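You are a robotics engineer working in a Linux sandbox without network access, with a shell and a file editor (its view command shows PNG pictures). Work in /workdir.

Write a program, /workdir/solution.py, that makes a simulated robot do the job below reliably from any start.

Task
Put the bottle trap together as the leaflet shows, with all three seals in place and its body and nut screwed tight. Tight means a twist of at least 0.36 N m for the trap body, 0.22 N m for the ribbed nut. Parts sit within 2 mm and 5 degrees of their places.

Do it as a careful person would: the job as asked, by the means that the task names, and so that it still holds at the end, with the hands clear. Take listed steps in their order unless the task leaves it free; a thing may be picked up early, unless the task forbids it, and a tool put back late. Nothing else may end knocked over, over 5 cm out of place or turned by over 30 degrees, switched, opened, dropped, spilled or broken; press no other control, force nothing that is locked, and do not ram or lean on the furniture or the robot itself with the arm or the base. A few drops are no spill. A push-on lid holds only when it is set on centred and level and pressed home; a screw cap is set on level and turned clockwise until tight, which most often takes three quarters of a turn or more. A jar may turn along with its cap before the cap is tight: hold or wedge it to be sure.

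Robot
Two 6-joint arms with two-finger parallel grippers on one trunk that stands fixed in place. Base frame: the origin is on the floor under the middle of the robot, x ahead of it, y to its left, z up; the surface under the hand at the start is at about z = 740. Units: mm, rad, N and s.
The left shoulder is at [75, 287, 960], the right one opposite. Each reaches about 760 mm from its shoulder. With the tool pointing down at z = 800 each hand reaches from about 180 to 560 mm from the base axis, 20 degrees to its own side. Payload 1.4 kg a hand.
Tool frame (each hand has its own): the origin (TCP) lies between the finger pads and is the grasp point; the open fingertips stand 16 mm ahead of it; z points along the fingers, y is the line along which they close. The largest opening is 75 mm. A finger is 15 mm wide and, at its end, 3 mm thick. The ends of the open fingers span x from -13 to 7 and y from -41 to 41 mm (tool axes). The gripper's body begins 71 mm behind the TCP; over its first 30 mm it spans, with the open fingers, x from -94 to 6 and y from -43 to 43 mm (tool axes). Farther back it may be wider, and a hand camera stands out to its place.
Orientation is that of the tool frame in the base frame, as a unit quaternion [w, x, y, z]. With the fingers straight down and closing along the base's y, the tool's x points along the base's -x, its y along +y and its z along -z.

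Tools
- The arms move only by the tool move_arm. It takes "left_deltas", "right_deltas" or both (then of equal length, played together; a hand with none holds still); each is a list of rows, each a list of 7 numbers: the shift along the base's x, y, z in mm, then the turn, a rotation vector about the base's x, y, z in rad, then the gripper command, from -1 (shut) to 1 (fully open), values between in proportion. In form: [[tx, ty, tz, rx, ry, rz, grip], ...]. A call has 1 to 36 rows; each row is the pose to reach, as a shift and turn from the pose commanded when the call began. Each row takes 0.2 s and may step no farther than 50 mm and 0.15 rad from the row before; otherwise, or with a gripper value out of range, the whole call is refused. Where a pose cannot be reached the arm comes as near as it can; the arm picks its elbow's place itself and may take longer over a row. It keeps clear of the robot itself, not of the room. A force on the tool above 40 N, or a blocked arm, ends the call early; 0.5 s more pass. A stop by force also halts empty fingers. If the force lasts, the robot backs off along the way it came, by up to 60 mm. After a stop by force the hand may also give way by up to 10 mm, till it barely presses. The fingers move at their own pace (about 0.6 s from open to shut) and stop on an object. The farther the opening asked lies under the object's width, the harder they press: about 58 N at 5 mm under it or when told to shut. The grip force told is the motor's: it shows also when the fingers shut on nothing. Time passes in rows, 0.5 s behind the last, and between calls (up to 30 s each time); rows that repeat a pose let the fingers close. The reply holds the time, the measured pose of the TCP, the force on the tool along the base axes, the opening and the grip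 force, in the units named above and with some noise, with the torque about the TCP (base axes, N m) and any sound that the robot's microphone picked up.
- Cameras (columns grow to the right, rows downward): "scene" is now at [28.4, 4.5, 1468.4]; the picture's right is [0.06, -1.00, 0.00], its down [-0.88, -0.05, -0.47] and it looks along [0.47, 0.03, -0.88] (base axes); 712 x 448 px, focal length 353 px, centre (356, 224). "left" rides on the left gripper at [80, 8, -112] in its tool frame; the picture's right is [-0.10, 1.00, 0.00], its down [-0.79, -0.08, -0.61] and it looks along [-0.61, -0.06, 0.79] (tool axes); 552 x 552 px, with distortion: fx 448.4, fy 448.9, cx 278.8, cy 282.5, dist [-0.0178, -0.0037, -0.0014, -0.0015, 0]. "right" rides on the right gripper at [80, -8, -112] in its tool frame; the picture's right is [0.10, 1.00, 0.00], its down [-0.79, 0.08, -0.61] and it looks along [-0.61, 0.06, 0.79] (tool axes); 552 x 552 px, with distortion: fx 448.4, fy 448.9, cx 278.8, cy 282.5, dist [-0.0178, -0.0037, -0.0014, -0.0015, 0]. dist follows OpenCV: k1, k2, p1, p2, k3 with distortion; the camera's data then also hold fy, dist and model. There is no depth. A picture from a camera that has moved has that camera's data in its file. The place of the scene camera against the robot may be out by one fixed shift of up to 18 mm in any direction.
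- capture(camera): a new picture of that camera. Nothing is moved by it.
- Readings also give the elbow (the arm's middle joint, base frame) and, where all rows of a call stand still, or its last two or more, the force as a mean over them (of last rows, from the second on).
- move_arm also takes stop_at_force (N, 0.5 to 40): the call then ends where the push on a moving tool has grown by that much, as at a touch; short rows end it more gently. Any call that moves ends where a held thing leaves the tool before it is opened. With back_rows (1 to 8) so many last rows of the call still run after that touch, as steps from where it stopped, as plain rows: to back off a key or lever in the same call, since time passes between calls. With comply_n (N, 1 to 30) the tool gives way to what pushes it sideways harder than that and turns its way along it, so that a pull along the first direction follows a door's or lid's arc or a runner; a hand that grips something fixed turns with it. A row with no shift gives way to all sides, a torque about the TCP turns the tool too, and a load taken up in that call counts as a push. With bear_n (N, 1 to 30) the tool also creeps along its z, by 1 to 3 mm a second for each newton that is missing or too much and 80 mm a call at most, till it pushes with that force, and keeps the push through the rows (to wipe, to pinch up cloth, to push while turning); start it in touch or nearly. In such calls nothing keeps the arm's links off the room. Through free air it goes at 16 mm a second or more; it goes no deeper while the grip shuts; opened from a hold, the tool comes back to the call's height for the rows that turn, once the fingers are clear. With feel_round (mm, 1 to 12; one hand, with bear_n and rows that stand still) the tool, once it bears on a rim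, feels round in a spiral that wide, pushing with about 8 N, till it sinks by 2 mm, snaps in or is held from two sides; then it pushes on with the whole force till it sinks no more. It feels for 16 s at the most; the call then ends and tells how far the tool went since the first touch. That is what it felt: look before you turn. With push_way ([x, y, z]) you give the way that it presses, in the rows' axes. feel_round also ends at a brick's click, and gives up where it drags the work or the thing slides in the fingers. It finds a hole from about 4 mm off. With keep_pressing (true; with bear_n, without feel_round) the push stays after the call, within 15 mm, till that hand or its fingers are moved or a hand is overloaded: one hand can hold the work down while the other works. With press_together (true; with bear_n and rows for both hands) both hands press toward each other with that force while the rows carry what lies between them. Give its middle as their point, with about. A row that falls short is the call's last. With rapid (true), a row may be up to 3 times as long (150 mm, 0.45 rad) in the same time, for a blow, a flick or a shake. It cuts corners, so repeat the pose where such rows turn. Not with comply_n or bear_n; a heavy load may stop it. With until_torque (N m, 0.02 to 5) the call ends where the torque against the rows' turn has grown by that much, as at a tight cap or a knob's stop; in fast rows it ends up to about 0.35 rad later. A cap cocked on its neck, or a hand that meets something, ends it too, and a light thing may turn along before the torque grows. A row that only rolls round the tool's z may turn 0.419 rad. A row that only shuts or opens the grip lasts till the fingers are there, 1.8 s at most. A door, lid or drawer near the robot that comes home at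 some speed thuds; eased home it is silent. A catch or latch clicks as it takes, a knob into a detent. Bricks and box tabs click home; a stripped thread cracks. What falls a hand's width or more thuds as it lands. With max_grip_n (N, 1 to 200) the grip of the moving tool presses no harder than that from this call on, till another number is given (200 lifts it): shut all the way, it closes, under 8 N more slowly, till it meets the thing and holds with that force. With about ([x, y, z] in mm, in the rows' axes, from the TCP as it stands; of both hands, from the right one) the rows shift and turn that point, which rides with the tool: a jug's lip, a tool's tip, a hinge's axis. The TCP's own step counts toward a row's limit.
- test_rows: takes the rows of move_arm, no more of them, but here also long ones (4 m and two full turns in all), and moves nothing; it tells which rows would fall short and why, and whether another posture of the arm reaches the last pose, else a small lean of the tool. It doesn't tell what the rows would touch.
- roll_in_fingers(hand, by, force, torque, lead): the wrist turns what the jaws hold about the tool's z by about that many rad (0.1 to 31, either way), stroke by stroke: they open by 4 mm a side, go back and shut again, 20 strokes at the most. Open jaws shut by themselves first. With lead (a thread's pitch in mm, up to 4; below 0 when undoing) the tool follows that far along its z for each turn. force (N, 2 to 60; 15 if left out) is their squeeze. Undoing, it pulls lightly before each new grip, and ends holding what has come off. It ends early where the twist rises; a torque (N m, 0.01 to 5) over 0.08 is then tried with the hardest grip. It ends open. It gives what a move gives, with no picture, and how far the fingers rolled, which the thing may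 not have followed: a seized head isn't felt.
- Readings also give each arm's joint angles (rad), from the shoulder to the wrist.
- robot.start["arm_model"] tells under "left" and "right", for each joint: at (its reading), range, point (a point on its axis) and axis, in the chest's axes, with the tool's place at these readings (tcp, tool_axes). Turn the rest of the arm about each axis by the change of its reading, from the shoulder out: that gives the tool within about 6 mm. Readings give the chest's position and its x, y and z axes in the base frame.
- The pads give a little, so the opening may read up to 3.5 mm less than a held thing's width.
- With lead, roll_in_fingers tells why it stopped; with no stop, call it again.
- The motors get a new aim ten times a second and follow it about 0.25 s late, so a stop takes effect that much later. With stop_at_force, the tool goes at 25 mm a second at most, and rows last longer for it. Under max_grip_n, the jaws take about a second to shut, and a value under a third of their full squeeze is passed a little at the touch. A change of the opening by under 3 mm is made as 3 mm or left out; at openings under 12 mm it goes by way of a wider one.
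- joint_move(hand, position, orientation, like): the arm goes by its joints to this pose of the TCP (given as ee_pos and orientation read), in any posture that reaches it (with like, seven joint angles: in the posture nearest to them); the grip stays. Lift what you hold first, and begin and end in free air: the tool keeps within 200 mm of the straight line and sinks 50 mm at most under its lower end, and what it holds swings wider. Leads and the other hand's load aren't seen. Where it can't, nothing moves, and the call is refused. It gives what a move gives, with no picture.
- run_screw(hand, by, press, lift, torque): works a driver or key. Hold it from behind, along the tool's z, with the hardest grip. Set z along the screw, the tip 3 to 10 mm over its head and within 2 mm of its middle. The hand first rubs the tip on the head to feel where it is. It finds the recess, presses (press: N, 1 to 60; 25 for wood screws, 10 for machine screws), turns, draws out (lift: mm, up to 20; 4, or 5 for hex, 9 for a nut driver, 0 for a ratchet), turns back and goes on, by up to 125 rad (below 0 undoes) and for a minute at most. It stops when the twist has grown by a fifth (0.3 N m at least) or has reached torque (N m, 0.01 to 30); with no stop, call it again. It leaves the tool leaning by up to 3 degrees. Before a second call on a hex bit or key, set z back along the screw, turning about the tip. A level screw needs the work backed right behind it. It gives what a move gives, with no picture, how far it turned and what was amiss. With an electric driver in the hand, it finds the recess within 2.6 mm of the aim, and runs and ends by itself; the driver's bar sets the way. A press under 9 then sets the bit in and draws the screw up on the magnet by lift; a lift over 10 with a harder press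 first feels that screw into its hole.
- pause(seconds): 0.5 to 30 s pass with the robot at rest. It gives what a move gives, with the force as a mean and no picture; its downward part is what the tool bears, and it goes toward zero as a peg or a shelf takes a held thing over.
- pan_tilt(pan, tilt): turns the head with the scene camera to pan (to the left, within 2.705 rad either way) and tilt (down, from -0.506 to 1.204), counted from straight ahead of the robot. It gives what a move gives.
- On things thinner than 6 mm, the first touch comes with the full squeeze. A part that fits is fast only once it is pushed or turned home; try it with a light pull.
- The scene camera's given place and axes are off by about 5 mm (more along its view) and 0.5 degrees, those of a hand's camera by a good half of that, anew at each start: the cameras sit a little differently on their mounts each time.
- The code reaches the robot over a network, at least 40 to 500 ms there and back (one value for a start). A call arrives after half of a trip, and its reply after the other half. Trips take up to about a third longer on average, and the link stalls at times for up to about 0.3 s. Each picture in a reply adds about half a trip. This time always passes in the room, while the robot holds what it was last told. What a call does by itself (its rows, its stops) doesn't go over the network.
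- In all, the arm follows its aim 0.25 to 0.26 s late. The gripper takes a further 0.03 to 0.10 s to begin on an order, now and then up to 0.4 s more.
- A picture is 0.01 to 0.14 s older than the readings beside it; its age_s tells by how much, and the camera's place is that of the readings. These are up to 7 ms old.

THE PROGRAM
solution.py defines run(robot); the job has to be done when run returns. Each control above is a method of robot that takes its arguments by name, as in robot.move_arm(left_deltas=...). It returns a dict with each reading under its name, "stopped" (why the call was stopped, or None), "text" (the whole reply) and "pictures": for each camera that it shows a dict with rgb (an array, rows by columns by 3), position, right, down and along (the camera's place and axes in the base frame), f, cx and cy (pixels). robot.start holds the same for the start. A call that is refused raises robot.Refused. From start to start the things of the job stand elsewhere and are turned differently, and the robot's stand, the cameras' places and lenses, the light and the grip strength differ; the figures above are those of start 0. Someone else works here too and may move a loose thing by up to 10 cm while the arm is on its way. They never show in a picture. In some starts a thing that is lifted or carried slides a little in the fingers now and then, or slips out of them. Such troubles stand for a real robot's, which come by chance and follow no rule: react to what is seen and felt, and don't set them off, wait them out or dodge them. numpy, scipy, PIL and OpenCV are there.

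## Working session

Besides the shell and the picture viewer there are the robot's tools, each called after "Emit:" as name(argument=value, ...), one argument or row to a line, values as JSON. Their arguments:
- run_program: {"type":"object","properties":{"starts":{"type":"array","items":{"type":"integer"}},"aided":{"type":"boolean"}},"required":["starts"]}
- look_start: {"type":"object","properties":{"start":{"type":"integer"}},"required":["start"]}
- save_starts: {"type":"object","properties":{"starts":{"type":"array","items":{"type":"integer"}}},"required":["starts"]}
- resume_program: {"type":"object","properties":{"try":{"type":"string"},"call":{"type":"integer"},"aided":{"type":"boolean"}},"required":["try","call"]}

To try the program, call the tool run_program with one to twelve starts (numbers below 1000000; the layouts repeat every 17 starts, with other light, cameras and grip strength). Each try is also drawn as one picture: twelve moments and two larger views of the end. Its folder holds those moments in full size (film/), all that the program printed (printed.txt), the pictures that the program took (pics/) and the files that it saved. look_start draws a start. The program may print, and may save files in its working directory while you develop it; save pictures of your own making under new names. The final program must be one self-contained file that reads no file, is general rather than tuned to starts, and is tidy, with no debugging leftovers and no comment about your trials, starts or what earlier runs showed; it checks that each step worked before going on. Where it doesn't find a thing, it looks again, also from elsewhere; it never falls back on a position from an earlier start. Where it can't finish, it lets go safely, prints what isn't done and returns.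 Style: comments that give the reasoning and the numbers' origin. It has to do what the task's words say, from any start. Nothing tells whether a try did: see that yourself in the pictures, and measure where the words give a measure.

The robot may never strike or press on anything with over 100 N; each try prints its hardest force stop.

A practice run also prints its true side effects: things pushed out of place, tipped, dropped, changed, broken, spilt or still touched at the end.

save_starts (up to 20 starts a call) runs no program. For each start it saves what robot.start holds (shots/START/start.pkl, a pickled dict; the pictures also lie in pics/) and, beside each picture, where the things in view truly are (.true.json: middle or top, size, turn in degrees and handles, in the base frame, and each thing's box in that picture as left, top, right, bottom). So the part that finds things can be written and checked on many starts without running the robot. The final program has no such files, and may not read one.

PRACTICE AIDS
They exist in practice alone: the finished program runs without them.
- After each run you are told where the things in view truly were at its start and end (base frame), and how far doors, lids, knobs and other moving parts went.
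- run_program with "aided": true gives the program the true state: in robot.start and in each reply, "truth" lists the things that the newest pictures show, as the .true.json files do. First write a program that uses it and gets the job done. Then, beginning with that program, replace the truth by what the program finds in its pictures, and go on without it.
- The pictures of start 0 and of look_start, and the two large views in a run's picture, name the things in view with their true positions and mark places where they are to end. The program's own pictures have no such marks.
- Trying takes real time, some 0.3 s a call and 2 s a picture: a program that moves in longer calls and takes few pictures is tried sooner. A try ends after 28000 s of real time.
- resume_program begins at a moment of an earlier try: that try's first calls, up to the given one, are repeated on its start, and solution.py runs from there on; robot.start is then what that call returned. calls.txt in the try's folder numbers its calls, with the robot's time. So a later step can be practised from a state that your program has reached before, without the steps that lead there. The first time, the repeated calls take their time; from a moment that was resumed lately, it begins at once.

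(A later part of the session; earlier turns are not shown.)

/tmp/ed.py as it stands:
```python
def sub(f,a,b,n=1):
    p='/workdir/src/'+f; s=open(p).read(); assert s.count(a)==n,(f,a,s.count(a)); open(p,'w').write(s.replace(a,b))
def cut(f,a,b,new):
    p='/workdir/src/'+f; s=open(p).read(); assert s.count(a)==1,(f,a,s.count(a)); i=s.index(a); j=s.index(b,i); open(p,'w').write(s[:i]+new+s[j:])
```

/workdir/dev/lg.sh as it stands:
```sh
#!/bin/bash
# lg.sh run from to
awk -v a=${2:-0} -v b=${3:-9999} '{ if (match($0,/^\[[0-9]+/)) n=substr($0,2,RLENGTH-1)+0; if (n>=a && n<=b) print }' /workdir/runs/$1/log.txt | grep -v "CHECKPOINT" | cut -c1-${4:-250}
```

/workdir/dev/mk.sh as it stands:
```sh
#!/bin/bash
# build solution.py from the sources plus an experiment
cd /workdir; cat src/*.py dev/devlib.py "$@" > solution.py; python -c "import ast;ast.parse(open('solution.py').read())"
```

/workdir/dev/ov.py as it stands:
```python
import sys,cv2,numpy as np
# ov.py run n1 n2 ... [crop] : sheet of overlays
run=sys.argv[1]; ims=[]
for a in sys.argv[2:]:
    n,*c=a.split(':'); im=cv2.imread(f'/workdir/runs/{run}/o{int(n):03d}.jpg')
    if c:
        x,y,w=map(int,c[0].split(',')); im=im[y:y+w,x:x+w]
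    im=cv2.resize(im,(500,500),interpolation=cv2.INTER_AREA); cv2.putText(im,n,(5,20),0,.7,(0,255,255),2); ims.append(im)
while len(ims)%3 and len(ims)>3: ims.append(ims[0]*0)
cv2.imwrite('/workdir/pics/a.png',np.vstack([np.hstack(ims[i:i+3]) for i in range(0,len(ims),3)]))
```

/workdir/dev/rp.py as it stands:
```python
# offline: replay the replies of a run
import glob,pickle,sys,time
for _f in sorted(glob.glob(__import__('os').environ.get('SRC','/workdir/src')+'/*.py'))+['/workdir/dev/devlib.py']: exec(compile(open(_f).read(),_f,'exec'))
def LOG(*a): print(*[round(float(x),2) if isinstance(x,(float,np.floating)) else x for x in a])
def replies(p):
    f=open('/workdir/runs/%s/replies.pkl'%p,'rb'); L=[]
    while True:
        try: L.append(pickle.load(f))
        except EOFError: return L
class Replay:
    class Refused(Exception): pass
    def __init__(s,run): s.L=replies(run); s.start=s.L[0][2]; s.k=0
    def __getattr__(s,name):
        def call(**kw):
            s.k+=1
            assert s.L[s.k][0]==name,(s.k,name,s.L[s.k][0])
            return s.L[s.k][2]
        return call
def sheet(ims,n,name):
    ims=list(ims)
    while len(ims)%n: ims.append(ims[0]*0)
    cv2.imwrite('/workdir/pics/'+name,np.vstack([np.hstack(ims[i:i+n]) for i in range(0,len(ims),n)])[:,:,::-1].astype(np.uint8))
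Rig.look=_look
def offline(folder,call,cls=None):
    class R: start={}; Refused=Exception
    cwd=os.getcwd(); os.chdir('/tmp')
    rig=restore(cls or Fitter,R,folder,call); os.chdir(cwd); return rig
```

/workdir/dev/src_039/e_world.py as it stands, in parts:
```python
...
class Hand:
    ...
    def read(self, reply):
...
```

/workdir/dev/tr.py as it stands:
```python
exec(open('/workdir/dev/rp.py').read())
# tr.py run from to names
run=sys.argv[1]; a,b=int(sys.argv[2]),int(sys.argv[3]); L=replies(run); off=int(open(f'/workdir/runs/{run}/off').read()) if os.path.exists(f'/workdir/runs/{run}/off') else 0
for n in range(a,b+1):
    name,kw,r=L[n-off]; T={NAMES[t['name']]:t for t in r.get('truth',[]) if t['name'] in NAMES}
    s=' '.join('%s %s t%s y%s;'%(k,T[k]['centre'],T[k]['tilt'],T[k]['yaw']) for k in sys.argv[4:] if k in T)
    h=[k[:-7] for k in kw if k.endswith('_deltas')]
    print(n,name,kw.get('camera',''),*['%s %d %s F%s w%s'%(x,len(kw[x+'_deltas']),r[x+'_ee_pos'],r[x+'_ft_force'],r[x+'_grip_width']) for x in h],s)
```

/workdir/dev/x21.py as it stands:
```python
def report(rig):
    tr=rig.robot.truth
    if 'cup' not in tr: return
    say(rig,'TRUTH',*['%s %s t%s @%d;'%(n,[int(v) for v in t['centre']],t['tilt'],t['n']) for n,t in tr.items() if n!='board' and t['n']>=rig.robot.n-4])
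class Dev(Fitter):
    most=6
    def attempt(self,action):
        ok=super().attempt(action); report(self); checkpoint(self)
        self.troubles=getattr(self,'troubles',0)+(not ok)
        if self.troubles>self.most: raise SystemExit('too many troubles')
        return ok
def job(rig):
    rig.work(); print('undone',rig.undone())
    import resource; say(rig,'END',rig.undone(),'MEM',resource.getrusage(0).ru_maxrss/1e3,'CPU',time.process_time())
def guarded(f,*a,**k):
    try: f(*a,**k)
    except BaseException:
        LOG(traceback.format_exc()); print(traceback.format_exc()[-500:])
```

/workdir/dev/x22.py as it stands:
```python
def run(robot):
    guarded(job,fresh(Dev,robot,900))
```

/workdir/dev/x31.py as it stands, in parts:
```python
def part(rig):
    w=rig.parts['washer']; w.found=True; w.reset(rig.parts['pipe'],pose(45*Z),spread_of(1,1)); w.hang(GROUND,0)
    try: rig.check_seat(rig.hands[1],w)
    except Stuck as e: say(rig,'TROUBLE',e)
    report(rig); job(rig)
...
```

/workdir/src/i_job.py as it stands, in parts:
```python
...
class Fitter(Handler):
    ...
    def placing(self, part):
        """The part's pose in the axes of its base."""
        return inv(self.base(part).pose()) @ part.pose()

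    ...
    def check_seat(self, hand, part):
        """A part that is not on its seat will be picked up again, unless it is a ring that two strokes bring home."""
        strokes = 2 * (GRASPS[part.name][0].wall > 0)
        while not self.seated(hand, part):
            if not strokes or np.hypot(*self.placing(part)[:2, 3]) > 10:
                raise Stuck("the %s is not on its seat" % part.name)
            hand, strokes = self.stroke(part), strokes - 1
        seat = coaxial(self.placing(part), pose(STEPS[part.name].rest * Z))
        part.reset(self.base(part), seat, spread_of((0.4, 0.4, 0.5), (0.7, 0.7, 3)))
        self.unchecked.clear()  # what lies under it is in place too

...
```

```bash
cd /workdir; cut -c1-200 runs/040_start90/log.txt | sed -E 's/TRUTH.*(washer [^;]*);.*/TRUTH \1/'; echo 382 > runs/040_start90/off; python dev/tr.py 040_start90 383 425 washer pipe | cut -c1-170
```

```text
[383 720/1] wide washer 0.71 0.73 [ 0.2 -1.6 -1.1 -0.5  0.1 -0. ]
[384 720/3] looks [('pipe', [0.48, 0.46]), ('washer', [0.73, 0.85])]
[384 720/3] seat washer 0.85 [-6.4 -3.4  5.5] [14.8  9.2]
[384 720/3] stroke washer left 1.2 [-0.5 -0.9 -0. ] [0.5 0.9 0. ] [ 0.4 -0.3 -0.9]
[389 733/14] looks [('pipe', [0.5, 0.54]), ('washer', [0.63, 0.83])]
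[394 739/20] looks [('pipe', [0.46, 0.57]), ('washer', [0.67, 0.81])]
[400 746/28] looks [('pipe', [0.45, 0.51]), ('washer', [0.67, 0.83])]
[400 746/28] seat washer 0.83 [-6.2 -2.1  5. ] [13.7  4.9]
[400 746/28] stroke washer left 1.19 [-0.4 -0.9  0. ] [0.5 0.9 0. ] [ 0.4 -0.3 -0.9]
[404 750/33] looks [('pipe', [0.5, 0.57]), ('washer', [0.68, 0.85])]
[409 756/38] looks [('pipe', [0.46, 0.57]), ('washer', [0.69, 0.81])]
[415 763/46] looks [('pipe', [0.43, 0.53]), ('washer', [0.72, 0.82])]
[415 763/46] seat washer 0.82 [-5.6 -1.2  5.2] [12.8  4.4]
[415 763/46] TROUBLE the washer is not on its seat
[415 763/46] TRUTH washer [437, -36, 949] t15 @415
[416 766/48] plan washer 1.0 left tilt 30.0
[418 768/50] close in washer 0.83
[421 772/53] close in washer 0.81
[427 782/59] clasp washer 5.3 54.6
[429 783/62] held washer 0.81 [-0.3  0.2  1.5  5.3 -6.5  1.2]
[429 783/62] carry washer 1.0
[433 787/69] looks [('pipe', [0.53, 0.59]), ('washer', [0.62, 0.72])]
[433 787/69] end washer 0.26 0.33
[433 787/69] align washer [-0.2  0.1 61.2] [-0.2  0.2] [-0.2 -0.6]
[437 792/75] looks [('pipe', [0.49, 0.62]), ('washer', [0.83, 0.74])]
[437 792/75] end washer 1.1 0.28
[437 792/75] align washer [-1.1 -0.  44.7] [-1.1 -0. ] [ 0.4 -0.1]
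[444 800/84] looks [('pipe', [0.48, 0.6]), ('washer', [0.84, 0.72])]
[444 800/84] end washer 0.3 0.27
[444 800/84] align washer [-0.3  0.1 45.1] [-0.3  0.1] [0.5 0.2]
[448 805/88] clings washer 0.01
[450 805/91] looks [('pipe', [0.45, 0.48]), ('washer', [0.84, 0.83])]
[450 805/91] seat washer 0.84 [-0.1  0.3  0.2] [-0.2  0.2]
[450 805/91] TRUTH washer [440, -30, 944] t0 @450
[450 805/91] CHECKPOINT
[450 805/91] TRUTH washer [440, -30, 944] t0 @450
[450 805/91] CHECKPOINT
[451 810/93] TRUTH washer [440, -30, 944] t0 @451
[451 810/93] CHECKPOINT
[451 810/93] END [] MEM 199.66 CPU 17.5
383 capture left washer [436.0, -37.0, 949.0] t18 y147.0; pipe [440.0, -31.0, 906.0] t0 y109.0;
384 capture right washer [436.0, -37.0, 949.0] t18 y147.0; pipe [440.0, -31.0, 906.0] t0 y109.0;
385 move_arm  right 23 [250.9, -293.9, 990.9] F[1.3, 1.2, 1.6] w22.3 washer [436.0, -37.0, 949.0] t18 y147.0; pipe [440.0, -31.0, 906.0] t0 y109.0;
386 move_arm  left 13 [407.0, -36.1, 1019.7] F[-5.4, 6.7, -4.8] w0.0 washer [436.0, -37.0, 949.0] t18 y147.0; pipe [440.0, -31.0, 906.0] t0 y109.0;
387 move_arm  right 10 [400.5, -152.2, 1031.6] F[-3.3, -0.3, -1.0] w22.3 washer [436.0, -37.0, 949.0] t18 y147.0; pipe [440.0, -31.0, 906.0] t0 y109.0;
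388 capture right washer [436.0, -37.0, 949.0] t18 y147.0; pipe [440.0, -31.0, 906.0] t0 y109.0;
389 capture left washer [436.0, -37.0, 949.0] t18 y147.0; pipe [440.0, -31.0, 906.0] t0 y109.0;
390 move_arm  left 6 [427.3, -53.0, 996.7] F[-5.9, 7.0, -3.9] w0.0 washer [436.0, -37.0, 949.0] t18 y147.0; pipe [440.0, -31.0, 906.0] t0 y109.0;
391 move_arm  left 4 [427.9, -50.6, 997.4] F[1.2, -0.5, 1.6] w0.0 washer [436.0, -37.0, 949.0] t18 y147.0; pipe [440.0, -31.0, 906.0] t0 y109.0;
392 move_arm  left 4 [427.9, -50.0, 993.9] F[6.1, -6.1, 3.3] w0.0 washer [436.0, -37.0, 949.0] t18 y147.0; pipe [440.0, -31.0, 906.0] t0 y109.0;
393 capture right washer [436.0, -37.0, 949.0] t18 y147.0; pipe [440.0, -31.0, 906.0] t0 y109.0;
394 capture left washer [436.0, -37.0, 949.0] t18 y147.0; pipe [440.0, -31.0, 906.0] t0 y109.0;
395 move_arm  left 3 [429.3, -49.1, 982.7] F[0.5, -1.3, 1.7] w0.0 washer [436.0, -37.0, 949.0] t18 y147.0; pipe [440.0, -31.0, 906.0] t0 y109.0;
396 move_arm  left 4 [429.6, -48.7, 971.5] F[-5.5, 5.2, -3.2] w0.0 washer [437.0, -38.0, 950.0] t3 y146.0; pipe [440.0, -31.0, 906.0] t0 y109.0;
397 move_arm  left 4 [435.0, -39.8, 971.3] F[3.0, -3.0, 1.0] w0.0 washer [437.0, -37.0, 949.0] t16 y147.0; pipe [440.0, -31.0, 906.0] t0 y109.0;
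398 move_arm  left 6 [435.3, -38.5, 1011.8] F[-7.8, 6.8, -4.9] w0.0 washer [437.0, -37.0, 949.0] t16 y147.0; pipe [440.0, -31.0, 906.0] t0 y109.0;
399 capture right washer [437.0, -37.0, 949.0] t16 y147.0; pipe [440.0, -31.0, 906.0] t0 y109.0;
400 capture left washer [437.0, -37.0, 949.0] t16 y147.0; pipe [440.0, -31.0, 906.0] t0 y109.0;
401 move_arm  left 3 [410.7, -35.0, 1016.1] F[3.5, -3.3, 1.8] w0.0 washer [437.0, -37.0, 949.0] t16 y147.0; pipe [440.0, -31.0, 906.0] t0 y109.0;
402 move_arm  right 1 [402.7, -150.3, 1029.5] F[-2.8, 0.0, -1.5] w22.3 washer [437.0, -37.0, 949.0] t16 y147.0; pipe [440.0, -31.0, 906.0] t0 y109.0;
403 capture right washer [437.0, -37.0, 949.0] t16 y147.0; pipe [440.0, -31.0, 906.0] t0 y109.0;
404 capture left washer [437.0, -37.0, 949.0] t16 y147.0; pipe [440.0, -31.0, 906.0] t0 y109.0;
405 move_arm  left 5 [428.5, -50.4, 995.5] F[-1.7, 1.6, -1.0] w0.0 washer [437.0, -37.0, 949.0] t16 y147.0; pipe [440.0, -31.0, 906.0] t0 y109.0;
406 move_arm  left 4 [429.0, -51.4, 995.9] F[1.0, -1.4, 1.0] w0.0 washer [437.0, -37.0, 949.0] t16 y147.0; pipe [440.0, -31.0, 906.0] t0 y109.0;
407 move_arm  left 4 [429.5, -50.0, 993.5] F[2.6, -2.2, 0.6] w0.0 washer [437.0, -37.0, 949.0] t16 y147.0; pipe [440.0, -31.0, 906.0] t0 y109.0;
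408 capture right washer [437.0, -37.0, 949.0] t16 y147.0; pipe [440.0, -31.0, 906.0] t0 y109.0;
409 capture left washer [437.0, -37.0, 949.0] t16 y147.0; pipe [440.0, -31.0, 906.0] t0 y109.0;
410 move_arm  left 4 [430.8, -48.5, 979.4] F[2.0, -2.6, 1.4] w0.0 washer [437.0, -37.0, 949.0] t16 y147.0; pipe [440.0, -31.0, 906.0] t0 y109.0;
411 move_arm  left 4 [431.0, -49.5, 971.5] F[1.7, -1.9, 1.9] w0.0 washer [437.0, -37.0, 950.0] t3 y146.0; pipe [440.0, -31.0, 906.0] t0 y109.0;
412 move_arm  left 4 [434.6, -40.4, 968.6] F[0.9, -2.4, 0.5] w0.0 washer [437.0, -36.0, 949.0] t15 y147.0; pipe [440.0, -31.0, 906.0] t0 y109.0;
413 move_arm  left 6 [434.6, -40.0, 1008.6] F[-3.6, 2.8, -2.2] w0.0 washer [437.0, -36.0, 949.0] t15 y147.0; pipe [440.0, -31.0, 906.0] t0 y109.0;
414 capture right washer [437.0, -36.0, 949.0] t15 y147.0; pipe [440.0, -31.0, 906.0] t0 y109.0;
415 capture left washer [437.0, -36.0, 949.0] t15 y147.0; pipe [440.0, -31.0, 906.0] t0 y109.0;
416 pause  washer [437.0, -36.0, 949.0] t15 y147.0; pipe [440.0, -31.0, 906.0] t0 y109.0;
417 move_arm  left 5 [412.2, -15.2, 1006.6] F[-2.0, 1.1, -2.7] w18.9 washer [437.0, -36.0, 949.0] t15 y147.0; pipe [440.0, -31.0, 906.0] t0 y109.0;
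418 capture left washer [437.0, -36.0, 949.0] t15 y147.0; pipe [440.0, -31.0, 906.0] t0 y109.0;
419 move_arm  left 5 [421.7, -27.0, 984.6] F[2.3, -0.9, 0.7] w18.9 washer [437.0, -36.0, 949.0] t15 y147.0; pipe [440.0, -31.0, 906.0] t0 y109.0;
420 move_arm  left 4 [422.8, -30.3, 986.6] F[-4.7, 3.2, -2.0] w18.9 washer [437.0, -36.0, 949.0] t15 y147.0; pipe [440.0, -31.0, 906.0] t0 y109.0;
421 capture left washer [437.0, -36.0, 949.0] t15 y147.0; pipe [440.0, -31.0, 906.0] t0 y109.0;
422 move_arm  left 5 [425.3, -43.2, 969.0] F[-0.2, 0.6, 0.4] w18.9 washer [437.0, -36.0, 949.0] t15 y147.0; pipe [440.0, -31.0, 906.0] t0 y109.0;
423 move_arm  left 4 [426.7, -44.2, 970.3] F[-0.3, -0.1, 0.4] w18.9 washer [437.0, -36.0, 949.0] t15 y147.0; pipe [440.0, -31.0, 906.0] t0 y109.0;
424 move_arm  left 4 [424.7, -43.0, 966.6] F[-1.5, 1.5, -0.9] w18.9 washer [437.0, -36.0, 949.0] t15 y147.0; pipe [440.0, -31.0, 906.0] t0 y109.0;
425 move_arm  left 4 [424.6, -43.3, 967.5] F[-2.5, 2.8, -1.3] w18.9 washer [437.0, -36.0, 949.0] t15 y147.0; pipe [440.0, -31.0, 906.0] t0 y109.0;
```

```bash
cd /workdir; cat > /tmp/e3.py <<'E'
exec(open('/tmp/ed.py').read())
sub('i_job.py',"""            if not strokes or np.hypot(*self.placing(part)[:2, 3]) > 10:
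""","""            # A washer that overhangs the rim only rocks under the fingertips.
            if not strokes or np.hypot(*self.placing(part)[:2, 3]) > (10 if part.name == "seal" else 4):
""")
E
python /tmp/e3.py; cat > dev/near.sh <<'E'
#!/bin/bash
# near misses of a batch
for d in /workdir/runs/$1_*; do echo "== ${d##*/}"; grep -hE "wiggle|stroke|wide|audit|TROUBLE|clings.* 0\.[4-9]|relay|outlet|TEXT.*(stop|thud|crack)|lifted" $d/log.txt | grep -v "TEXT.*until_torque\|TEXT.*torque" | sed -E 's/^\[([0-9]+) [0-9/]+\]/\1/; s/ +/ /g' | cut -c1-${2:-70} | head -${3:-14} | tr '\n' '|'; echo; done
E
chmod +x dev/near.sh; dev/near.sh 039
```

```text
== 039_start68
143 lifted body 42 0.76 2.3 24.02|302 lifted nut 42 0.72 1.97 21.55|303 outlet 14 [10.4 18.6 30.4]|348 relay pipe -5.92 1.0 left [465.8 249.6 765.1] [-0.8 0.6 0. ]|
== 039_start69
110 lifted body 42 0.66 3.01 21.42|279 lifted nut 42 0.86 3.11 23.17|280 outlet 12 [-14.1 -7.2 37.6]|295 wide nut 0.18 0.45 [ -6.1 -12.8 2.5 3. -4.5 -13.6]|
== 039_start74
86 relay body -1.0 1.0 left [453.5 -6.4 783.6] [0.6 0.8 0. ]|150 lifted body 42 0.64 3.32 23.04|336 lifted nut 43 0.65 5.6 24.81|337 outlet 13 [-21.3 -16.3 43. ]|
== 039_start76
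107 lifted body 43 0.68 4.31 20.78|289 lifted nut 42 0.62 2.23 23.07|290 outlet 13 [-16.7 -9.7 17. ]|403 wide washer 0.41 0.6 [13.7 -6.7 -3.3 -2.7 -2.5 -0.2]|407 wide washer 0.03 0.66 [-11. 4.7 4.5 1.2 1.3 -4.1]|
== 039_start79
23 TROUBLE Stuck('the cup is not where it was') False|114 lifted body 42 0.75 1.76 21.75|260 lifted nut 42 0.8 2.04 21.0|261 outlet 15 [-12.5 -7.7 42.5]|346 wide body 0.4 0.6 [ 0.4 -0.4 0.3 0.1 0.4 24.9]|
== 039_start82
113 lifted body 42 0.72 2.98 22.25|270 lifted nut 43 0.73 3.44 19.22|271 outlet 14 [ 0.7 11.4 27. ]|
== 039_start83
135 lifted body 42 0.73 1.31 19.76|223 wiggle tube 73.2 [ 0. -0.1 68.3]|295 lifted nut 42 0.65 3.95 23.82|296 outlet 15 [11.7 30.9 69.4]|312 wide nut 0.2 0.53 [ 4.2 -8.1 -1.6 2.4 3.8 1.6]|
== 039_start90
109 lifted body 42 0.59 2.74 20.11|267 lifted nut 42 0.82 1.48 25.77|268 outlet 13 [-5.7 5.9 44.8]|382 TROUBLE Stuck('the washer is not where it was') False|452 TROUBLE Stuck('not found: washer') False|522 TROUBLE Stuck('not found: washer') False|594 TROUBLE Stuck('not found: washer') False|664 TROUBLE Stuck('not found: washer') False|738 TROUBLE Stuck('not found: washer') False|818 TROUBLE Stuck('not found: washer') False|
```

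```bash
cd /workdir; dev/lg.sh 039_start76 395 430 150 | grep -v "TRUTH\|CHECK"; python dev/tr.py 039_start76 401 410 washer | cut -c1-150; dev/lg.sh 039_start69 283 300 150 | grep -v "TRUTH\|CHECK\|wind\|TEXT"; python dev/ov.py 039_start76 403 407; cp pics/a.png pics/b.png; python dev/ov.py 039_start69 294 295; python -c "
import cv2,numpy as np
cv2.imwrite('/workdir/pics/a.png',np.vstack([cv2.imread('/workdir/pics/b.png'),cv2.imread('/workdir/pics/a.png')]))"
```

```text
[395 706/1244] close in washer 0.86
[398 712/1248] clasp washer 5.9 20.2
[400 713/1252] held washer 0.84 [-0.6 -0.5  1.2 -0.3  0.1  0.3]
[400 713/1252] carry washer 1.0
[403 724/1264] wide washer 0.41 0.6 [13.7 -6.7 -3.3 -2.7 -2.5 -0.2]
[404 724/1267] looks [('pipe', [0.61, 0.6]), ('washer', [0.6, 0.0])]
[404 724/1267] end washer 14.43 2.5
[404 724/1267] align washer [14.3 -0.2 61.1] [14.4 -0.5] [-3.9  7.5]
[407 727/1271] wide washer 0.03 0.66 [-11.    4.7   4.5   1.2   1.3  -4.1]
[407 727/1271] looks [('pipe', [0.6, 0.6]), ('washer', [0.76, 0.66])]
[407 727/1271] end washer 16.76 1.39
[409 732/1278] second washer 16.77 0.9 [ 39.7 218.7 161.6]
[409 732/1278] align washer [-16.3   3.9  52.5] [-16.3   3.8] [1.  0.8]
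[416 740/1289] looks [('pipe', [0.59, 0.66]), ('washer', [0.75, 0.65])]
[416 740/1289] end washer 1.31 0.42
[416 740/1289] align washer [ 1.  -0.9 47.3] [ 1.  -0.9] [0.3 0.1]
[423 748/1298] looks [('pipe', [0.59, 0.66]), ('washer', [0.73, 0.68])]
[423 748/1298] end washer 0.56 0.4
[423 748/1298] align washer [-0.5 -0.1 47.4] [-0.6 -0.1] [0.2 0.1]
[427 753/1303] clings washer 0.1
[429 753/1305] looks [('pipe', [0.64, 0.65]), ('washer', [0.86, 0.79])]
[429 753/1305] seat washer 0.86 [-0.4  0.3 -0. ] [ 0.5 -0.2]
[430 758/1308] END [] MEM 404.84 CPU 113.57
401 move_arm  right 14 [242.7, 71.6, 989.6] F[1.0, 0.0, 0.3] w5.2 washer [264.0, 73.0, 971.0] t8 y-89.0;
402 move_arm  left 22 [122.3, 123.4, 1025.3] F[-1.3, -0.2, -1.2] w74.9 washer [263.0, 73.0, 971.0] t8 y-89.0;
403 capture left washer [263.0, 73.0, 971.0] t8 y-89.0;
404 capture right washer [263.0, 73.0, 971.0] t8 y-89.0;
405 move_arm  right 4 [229.7, 72.7, 978.5] F[0.4, 1.5, 0.1] w5.2 washer [249.0, 77.0, 958.0] t1 y-88.0;
406 capture left washer [249.0, 77.0, 958.0] t1 y-88.0;
407 capture right washer [249.0, 77.0, 958.0] t1 y-88.0;
408 move_arm  left 21 [266.5, 156.9, 1035.8] F[1.1, -1.5, 1.9] w74.9 washer [249.0, 77.0, 958.0] t1 y-89.0;
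409 capture left washer [249.0, 77.0, 958.0] t2 y-89.0;
410 move_arm  right 4 [244.3, 65.6, 972.3] F[0.9, 1.2, 0.9] w5.2 washer [263.0, 69.0, 953.0] t0 y-89.0;
[284 610/987] close in cup 0.73
[286 613/992] close in cup 0.66
[288 617/999] clasp cup 54.7 50.3
[295 635/1048] wide nut 0.18 0.45 [ -6.1 -12.8   2.5   3.   -4.5 -13.6]
[295 635/1048] looks [('cup', [0.64, 0.0]), ('nut', [None, 0.45])]
[297 646/1071] clasp nut 53.0 51.3
```

View /workdir/pics/a.png

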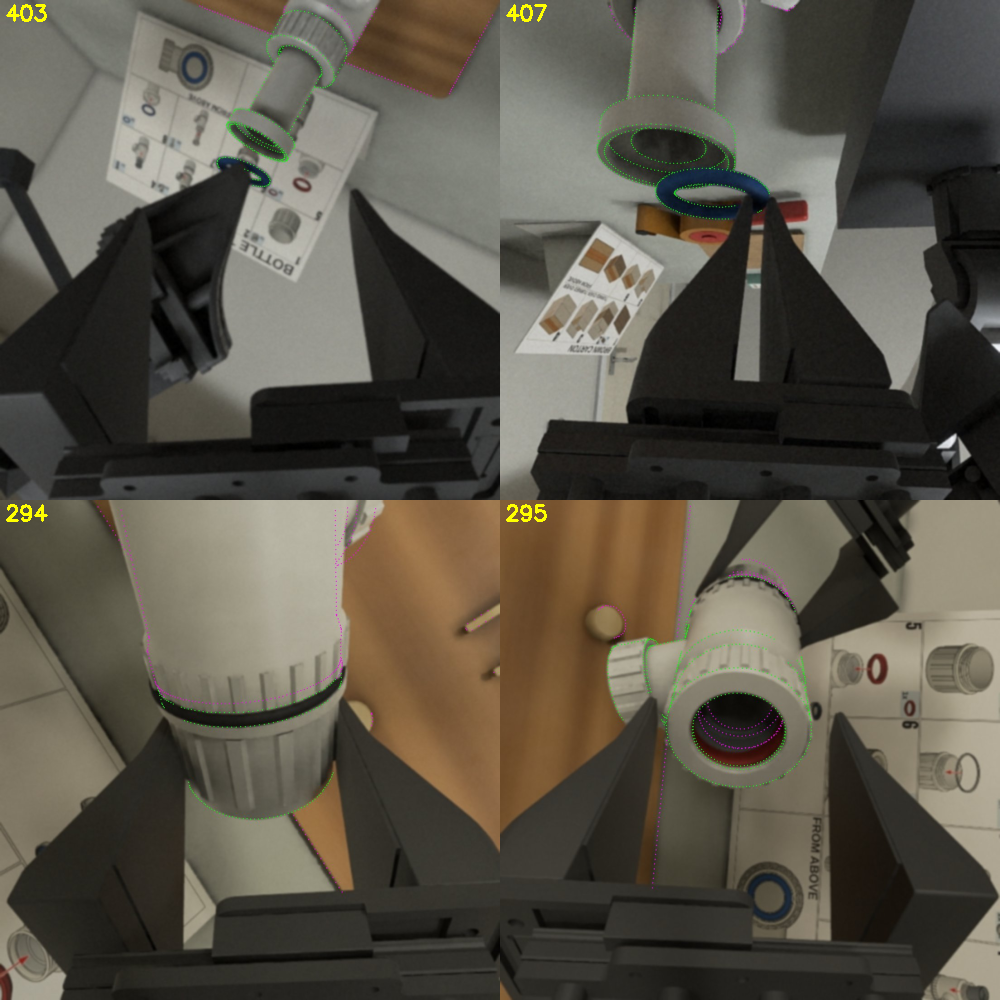

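```bash
cd /workdir; sed -i 's/most=6/most=4/' dev/x21.py; dev/mk.sh dev/x21.py dev/x22.py; rm -rf dev/src_041; cp -r src dev/src_041
```

```text
(no output)
```

Emit:
run_program(
  starts=[104,105,106,109,111,112,114,115,118],
  aided=true,
)

```text
start 104: the program ran to its end; ended at 898 s after 374 calls; force stops 0; side effects: none; picture: runs/041_start104/film.png
truly, at the start (base frame, mm): trap cup middle [295.0, 143.0, 777.0], turned -113.0 degrees; cup seal middle [317.0, 254.0, 761.0], turned -96.0 degrees; dip tube middle [405.0, 174.0, 798.0], turned 169.0 degrees; cone washer middle [294.0, 35.0, 763.0], turned -96.0 degrees; inlet pipe middle [392.0, -138.0, 791.0], turned 28.0 degrees; flat washer middle [285.0, -54.0, 761.0], turned -96.0 degrees; trap body middle [491.0, 130.0, 773.0], turned -67.0 degrees; ribbed nut middle [370.0, 330.0, 759.0], turned -31.0 degrees; trap parts board middle [355.0, 135.0, 752.0], turned -96.0 degrees; trap leaflet middle [683.0, 97.0, 873.0], turned -83.0 degrees
truly, at the end (base frame, mm): trap cup middle [408.0, -18.0, 777.0], turned 134.0 degrees; cone washer middle [409.0, -18.0, 877.0], turned -113.0 degrees; inlet pipe middle [408.0, -18.0, 906.0], turned 65.0 degrees; flat washer middle [408.0, -19.0, 944.0], turned -68.0 degrees; trap body middle [402.0, -30.0, 836.0], turned -117.0 degrees; ribbed nut middle [408.0, -18.0, 875.0], turned 97.0 degrees; trap parts board middle [355.0, 135.0, 752.0], turned -96.0 degrees
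undone []

start 105: the program ran to its end; ended at 801 s after 379 calls; force stops 0; side effects: trap body is still touched; picture: runs/041_start105/film.png
truly, at the start (base frame, mm): trap cup middle [441.0, 15.0, 777.0], turned 102.0 degrees; cup seal middle [346.0, 175.0, 761.0], turned -90.0 degrees; dip tube middle [580.0, 266.0, 757.0], turned -88.0 degrees; cone washer middle [346.0, -45.0, 763.0], turned -90.0 degrees; inlet pipe middle [204.0, -35.0, 755.0], turned 90.0 degrees; flat washer middle [346.0, -135.0, 761.0], turned -90.0 degrees; trap body middle [544.0, 108.0, 773.0], turned -18.0 degrees; ribbed nut middle [529.0, 15.0, 759.0], turned 58.0 degrees; trap parts board middle [396.0, 60.0, 752.0], turned -90.0 degrees; trap leaflet middle [717.0, 108.0, 873.0], turned -94.0 degrees
truly, at the end (base frame, mm): trap cup middle [395.0, 61.0, 777.0], turned -60.0 degrees; cup seal middle [395.0, 61.0, 794.0], turned -118.0 degrees; dip tube middle [580.0, 266.0, 757.0], turned -88.0 degrees; cone washer middle [346.0, -45.0, 763.0], turned -90.0 degrees; inlet pipe middle [204.0, -35.0, 755.0], turned 90.0 degrees; flat washer middle [346.0, -135.0, 761.0], turned -90.0 degrees; trap body middle [404.0, 62.0, 863.0], turned 0.0 degrees; ribbed nut middle [529.0, 15.0, 759.0], turned 58.0 degrees; trap parts board middle [396.0, 60.0, 752.0], turned -90.0 degrees; trap leaflet middle [717.0, 108.0, 873.0], turned -94.0 degrees
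Mishap: not found: cup, pipe
Mishap: not found: pipe
Mishap: not found: pipe
Mishap: the cup is not where it was
Mishap: the cup is not where it was
ry: f(*a,**k)
         ~^^^^^^^^
  File "solution.py", line 2367, in job
    rig.work(); print('undone',rig.undone())
    ~~~~~~~~^^
  File "solution.py", line 2261, in work
    in_a_row = 0 if self.attempt(self.advance) else in_a_row + 1
                    ~~~~~~~~~~~~^^^^^^^^^^^^^^
  File "solution.py", line 2364, in attempt
    if self.troubles>self.most: raise SystemExit('too many troubles')
                                ^^^^^^^^^^^^^^^^^^^^^^^^^^^^^^^^^^^^^
SystemExit: too many troubles

start 106: the program ran to its end; ended at 697 s after 391 calls; force stops 0; side effects: none; picture: runs/041_start106/film.png
truly, at the start (base frame, mm): trap cup middle [513.0, 58.0, 777.0], turned -72.0 degrees; cup seal middle [410.0, 199.0, 761.0], turned -94.0 degrees; dip tube middle [583.0, 277.0, 798.0], turned -157.0 degrees; cone washer middle [394.0, -21.0, 763.0], turned -94.0 degrees; inlet pipe middle [360.0, 66.0, 791.0], turned -160.0 degrees; flat washer middle [387.0, -110.0, 761.0], turned -94.0 degrees; trap body middle [391.0, 322.0, 776.0], turned 107.0 degrees; ribbed nut middle [316.0, -46.0, 759.0], turned 156.0 degrees; trap parts board middle [451.0, 81.0, 752.0], turned -94.0 degrees
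truly, at the end (base frame, mm): trap cup middle [465.0, 139.0, 777.0], turned -157.0 degrees; cone washer middle [464.0, 139.0, 877.0], turned -86.0 degrees; inlet pipe middle [464.0, 139.0, 906.0], turned -114.0 degrees; flat washer middle [464.0, 139.0, 944.0], turned -32.0 degrees; trap body middle [477.0, 142.0, 836.0], turned 16.0 degrees; ribbed nut middle [465.0, 139.0, 875.0], turned 36.0 degrees; trap parts board middle [451.0, 81.0, 752.0], turned -94.0 degrees
undone []

start 109: the program ran to its end; ended at 810 s after 436 calls; force stops 0; side effects: none; picture: runs/041_start109/film.png
truly, at the start (base frame, mm): trap cup middle [548.0, 113.0, 774.0], turned -171.0 degrees; cup seal middle [349.0, 75.0, 761.0], turned -92.0 degrees; dip tube middle [208.0, -95.0, 755.0], turned -81.0 degrees; cone washer middle [342.0, -145.0, 763.0], turned -92.0 degrees; inlet pipe middle [444.0, 9.0, 791.0], turned 50.0 degrees; flat washer middle [339.0, -235.0, 761.0], turned -92.0 degrees; trap body middle [471.0, 225.0, 775.0], turned 20.0 degrees; ribbed nut middle [535.0, -88.0, 758.0], turned -38.0 degrees; trap parts board middle [395.0, -42.0, 752.0], turned -92.0 degrees
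truly, at the end (base frame, mm): trap cup middle [346.0, 11.0, 777.0], turned 76.0 degrees; cup seal middle [346.0, 12.0, 794.0], turned 145.0 degrees; cone washer middle [345.0, 11.0, 877.0], turned -145.0 degrees; inlet pipe middle [346.0, 11.0, 906.0], turned 84.0 degrees; flat washer middle [346.0, 11.0, 944.0], turned -74.0 degrees; trap body middle [347.0, -2.0, 836.0], turned -86.0 degrees; ribbed nut middle [346.0, 11.0, 875.0], turned 11.0 degrees; trap parts board middle [395.0, -42.0, 752.0], turned -92.0 degrees
Mishap: the body does not go in
undone []

start 111: the program ran to its end; ended at 763 s after 396 calls; force stops 0; side effects: none; picture: runs/041_start111/film.png
truly, at the start (base frame, mm): trap cup middle [518.0, 172.0, 777.0], turned 156.0 degrees; cup seal middle [371.0, 85.0, 761.0], turned -84.0 degrees; dip tube middle [399.0, 20.0, 798.0], turned -100.0 degrees; cone washer middle [392.0, -135.0, 763.0], turned -84.0 degrees; inlet pipe middle [524.0, -272.0, 791.0], turned -16.0 degrees; flat washer middle [400.0, -224.0, 761.0], turned -84.0 degrees; trap body middle [380.0, 222.0, 776.0], turned 125.0 degrees; ribbed nut middle [560.0, -89.0, 759.0], turned 81.0 degrees; trap parts board middle [431.0, -25.0, 752.0], turned -84.0 degrees
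truly, at the end (base frame, mm): trap cup middle [349.0, 14.0, 777.0], turned 92.0 degrees; cup seal middle [349.0, 14.0, 794.0], turned 172.0 degrees; inlet pipe middle [349.0, 14.0, 906.0], turned 27.0 degrees; flat washer middle [350.0, 14.0, 944.0], turned -109.0 degrees; trap body middle [361.0, 21.0, 836.0], turned 29.0 degrees; ribbed nut middle [349.0, 14.0, 875.0], turned 69.0 degrees; trap parts board middle [431.0, -25.0, 752.0], turned -84.0 degrees
Mishap: a part slipped out of the fingers
undone []

start 112: the program ran to its end; ended at 791 s after 449 calls; force stops 0; side effects: none; picture: runs/041_start112/film.png
truly, at the start (base frame, mm): trap cup middle [413.0, -181.0, 774.0], turned 49.0 degrees; cup seal middle [321.0, 223.0, 761.0], turned -86.0 degrees; dip tube middle [307.0, 104.0, 798.0], turned 127.0 degrees; cone washer middle [337.0, 4.0, 763.0], turned -86.0 degrees; inlet pipe middle [483.0, 144.0, 791.0], turned 12.0 degrees; flat washer middle [344.0, -86.0, 761.0], turned -86.0 degrees; trap body middle [453.0, 325.0, 776.0], turned -171.0 degrees; ribbed nut middle [385.0, 89.0, 759.0], turned -100.0 degrees; trap parts board middle [379.0, 112.0, 752.0], turned -86.0 degrees; trap leaflet middle [735.0, 127.0, 873.0], turned -93.0 degrees
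truly, at the end (base frame, mm): trap cup middle [461.0, -36.0, 777.0], turned -33.0 degrees; cup seal middle [461.0, -37.0, 794.0], turned -11.0 degrees; cone washer middle [462.0, -36.0, 877.0], turned 174.0 degrees; inlet pipe middle [462.0, -36.0, 906.0], turned -8.0 degrees; flat washer middle [463.0, -36.0, 944.0], turned -59.0 degrees; trap body middle [460.0, -23.0, 836.0], turned 93.0 degrees; ribbed nut middle [461.0, -36.0, 875.0], turned -14.0 degrees; trap parts board middle [379.0, 112.0, 752.0], turned -86.0 degrees
undone []

start 114: the program ran to its end; ended at 910 s after 400 calls; force stops 0; side effects: none; picture: runs/041_start114/film.png
truly, at the start (base frame, mm): trap cup middle [539.0, 19.0, 777.0], turned 159.0 degrees; cup seal middle [387.0, 121.0, 761.0], turned -82.0 degrees; dip tube middle [553.0, 124.0, 798.0], turned 149.0 degrees; cone washer middle [419.0, -97.0, 763.0], turned -82.0 degrees; inlet pipe middle [371.0, -262.0, 791.0], turned -132.0 degrees; flat washer middle [433.0, -186.0, 761.0], turned -82.0 degrees; trap body middle [389.0, 241.0, 776.0], turned -178.0 degrees; ribbed nut middle [338.0, -115.0, 759.0], turned -141.0 degrees; trap parts board middle [454.0, 14.0, 752.0], turned -82.0 degrees
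truly, at the end (base frame, mm): trap cup middle [377.0, -37.0, 777.0], turned 30.0 degrees; cup seal middle [378.0, -37.0, 794.0], turned -176.0 degrees; cone washer middle [377.0, -37.0, 877.0], turned 121.0 degrees; inlet pipe middle [376.0, -38.0, 906.0], turned -154.0 degrees; flat washer middle [377.0, -37.0, 944.0], turned -79.0 degrees; trap body middle [371.0, -49.0, 836.0], turned -118.0 degrees; ribbed nut middle [377.0, -37.0, 875.0], turned -35.0 degrees; trap parts board middle [454.0, 14.0, 752.0], turned -82.0 degrees
undone []

start 115: the program ran to its end; ended at 708 s after 374 calls; force stops 0; side effects: none; picture: runs/041_start115/film.png
truly, at the start (base frame, mm): trap cup middle [397.0, 102.0, 777.0], turned -68.0 degrees; cup seal middle [403.0, 213.0, 761.0], turned -92.0 degrees; dip tube middle [543.0, 111.0, 798.0], turned 164.0 degrees; cone washer middle [396.0, -7.0, 763.0], turned -92.0 degrees; inlet pipe middle [576.0, -29.0, 791.0], turned 153.0 degrees; flat washer middle [393.0, -97.0, 761.0], turned -92.0 degrees; trap body middle [564.0, 287.0, 776.0], turned -40.0 degrees; ribbed nut middle [496.0, 46.0, 759.0], turned 169.0 degrees; trap parts board middle [450.0, 96.0, 752.0], turned -92.0 degrees
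truly, at the end (base frame, mm): trap cup middle [458.0, 66.0, 777.0], turned 32.0 degrees; cone washer middle [457.0, 65.0, 877.0], turned 80.0 degrees; inlet pipe middle [457.0, 66.0, 906.0], turned 167.0 degrees; flat washer middle [458.0, 66.0, 944.0], turned -59.0 degrees; trap body middle [469.0, 73.0, 836.0], turned 32.0 degrees; ribbed nut middle [458.0, 66.0, 875.0], turned -175.0 degrees; trap parts board middle [450.0, 96.0, 752.0], turned -92.0 degrees
Mishap: a part slipped out of the fingers
Mishap: the nut is not where it was
undone []

start 118: the program ran to its end; ended at 837 s after 428 calls; force stops 0; side effects: none; picture: runs/041_start118/film.png
truly, at the start (base frame, mm): trap cup middle [474.0, 20.0, 777.0], turned 104.0 degrees; cup seal middle [295.0, 118.0, 761.0], turned -91.0 degrees; dip tube middle [360.0, -88.0, 798.0], turned -110.0 degrees; cone washer middle [293.0, -102.0, 763.0], turned -91.0 degrees; inlet pipe middle [235.0, -34.0, 791.0], turned -116.0 degrees; flat washer middle [292.0, -192.0, 761.0], turned -91.0 degrees; trap body middle [390.0, 253.0, 776.0], turned -122.0 degrees; ribbed nut middle [201.0, -241.0, 758.0], turned 129.0 degrees; trap parts board middle [344.0, 2.0, 752.0], turned -91.0 degrees; trap leaflet middle [653.0, 122.0, 873.0], turned -85.0 degrees
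truly, at the end (base frame, mm): trap cup middle [363.0, -7.0, 777.0], turned -93.0 degrees; cup seal middle [364.0, -8.0, 794.0], turned 36.0 degrees; inlet pipe middle [364.0, -8.0, 906.0], turned -160.0 degrees; flat washer middle [364.0, -8.0, 944.0], turned -140.0 degrees; trap body middle [363.0, 6.0, 836.0], turned 92.0 degrees; ribbed nut middle [363.0, -7.0, 875.0], turned -126.0 degrees; trap parts board middle [344.0, 2.0, 752.0], turned -91.0 degrees
undone []
```

```bash
cd /workdir; grep -v "snapshot\|TRUTH\|CHECK\|looks\|] end" runs/041_start105/log.txt | cut -c1-170 | head -50; grep -c snapshot runs/041_start105/log.txt
```

```text
[3 4/4] adopt board [0.52, 0.74]
[3 4/5] adopt leaflet [0.88]
[5 6/29] found seal 0.86 [-116.1  -51.6   12.5] [ 0.1  0.  10. ] [(0.58, 'body'), (0.45, 'nut'), (0.43, 'tube')]
[15 46/124] found washer 0.91 [196.  -49.1   9.5] [-0.   0.1 10. ] [(0.87, 'cone'), (0.58, 'tube'), (0.49, 'tube')]
[15 46/124] found cone 0.87 [105.8 -48.5   9.8] [-0.1  0.  10. ] [(0.58, 'tube'), (0.49, 'tube'), (0.46, 'body')]
[22 70/154] found body 0.47 [-51.1 137.2  24.9] [-3.2 -9.5  0. ] [(0.45, 'nut'), (0.43, 'tube'), (0.38, 'body')]
[26 83/169] found nut 0.64 [ 44.  132.4   9.3] [ 0.1  0.1 10. ] [(0.52, 'tube'), (0.39, 'pipe'), (0.37, 'tube')]
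[28 88/174] found tube 0.63 [-206.9  183.     7.7] [10.   0.3  0.4] [(0.47, 'tube'), (0.4, 'pipe'), (0.39, 'pipe')]
[72 194/279] TROUBLE Stuck('not found: cup, pipe') False
[80 209/293] found cup 0.66 [46.  47.3 24.3] [ 0. -0. 10.] [(0.5, 'pipe'), (0.36, 'pipe'), (0.36, 'pipe')]
[136 326/392] TROUBLE Stuck('not found: pipe') False
[192 443/484] TROUBLE Stuck('not found: pipe') False
[255 570/601] found pipe 0.42 [ -74.5 -230.7    1.7] [ -0.3 -10.   -0.5] [(0.42, 'pipe'), (0.38, 'pipe'), (0.38, 'pipe')]
[255 570/611] site [396.2  46.8 777. ] [97.2] [134.2] 2 17 6.53
[255 570/611] plan cup 1.0 left tilt 0.0
[257 581/617] close in cup 0.0
[257 581/617] TROUBLE Stuck('the cup is not where it was') False
[268 604/636] found cup 0.53 [-47.5  35.6  24.5] [ 0. -0. 10.] [(0.33, 'cup'), (0.33, 'cup')]
[268 604/643] site [396.2  46.8 777. ] [97.2] [133.3] 2 17 6.53
[268 604/643] plan cup 1.0 left tilt 0.0
[270 614/649] close in cup 0.57
[272 617/651] close in cup 0.49
[274 620/653] clasp cup 58.6 17.5
[276 622/656] held cup 0.47 [ 0.6  0.3  2.   0.1 -0.2 10.9]
[276 622/656] carry cup 1.0
[284 636/670] set down cup 0.57 [  -1.3    0.9   -1.7    0.1   -0.1 -148.4]
[284 636/671] plan seal 1.0 left tilt 0.0
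[286 640/673] close in seal 0.91
[288 642/677] close in seal 0.91
[291 648/680] clasp seal 3.0 20.9
[293 650/683] held seal 0.91 [0.3 0.6 1.7 0.9 1.3 0.2]
[293 650/683] carry seal 1.0
[297 658/694] align seal [-0.4 -0.3 45.8] [-0.4 -0.3] [-0.1 -0.4]
[304 667/704] align seal [ 1.1 -0.7 34.1] [ 1.  -0.7] [0.3 0.2]
[311 676/714] align seal [ 0.5 -1.3 32.1] [ 0.5 -1.3] [-0.1  0.2]
[317 682/723] align seal [-0.4 -0.1 33.3] [-0.4 -0.1] [ 0.2 -0.2]
[321 688/727] clings seal 0.04
[323 688/731] seat seal 0.81 [-0.1 -0.4  0.2] [-2.3 -4.2]
[323 688/731] audit cone
[365 771/791] found cone 0.42 [ 38.8 -62.4  31.3] [-0.4 -1.5  9.9] []
[365 771/792] plan body 1.0 left tilt 75.0
[368 783/798] close in body 0.56
[370 785/800] close in body 0.55
[372 789/802] clasp body 43.4 49.6
[374 790/805] held body 0.56 [-0.2  0.2 -0.6 -0.3  0.3  1.4]
[374 790/805] carry body 1.0
[379 801/817] TROUBLE Stuck('the cup is not where it was') False
Traceback (most recent call last):
  File "solution.py", line 2370, in guarded
    try: f(*a,**k)
142
```

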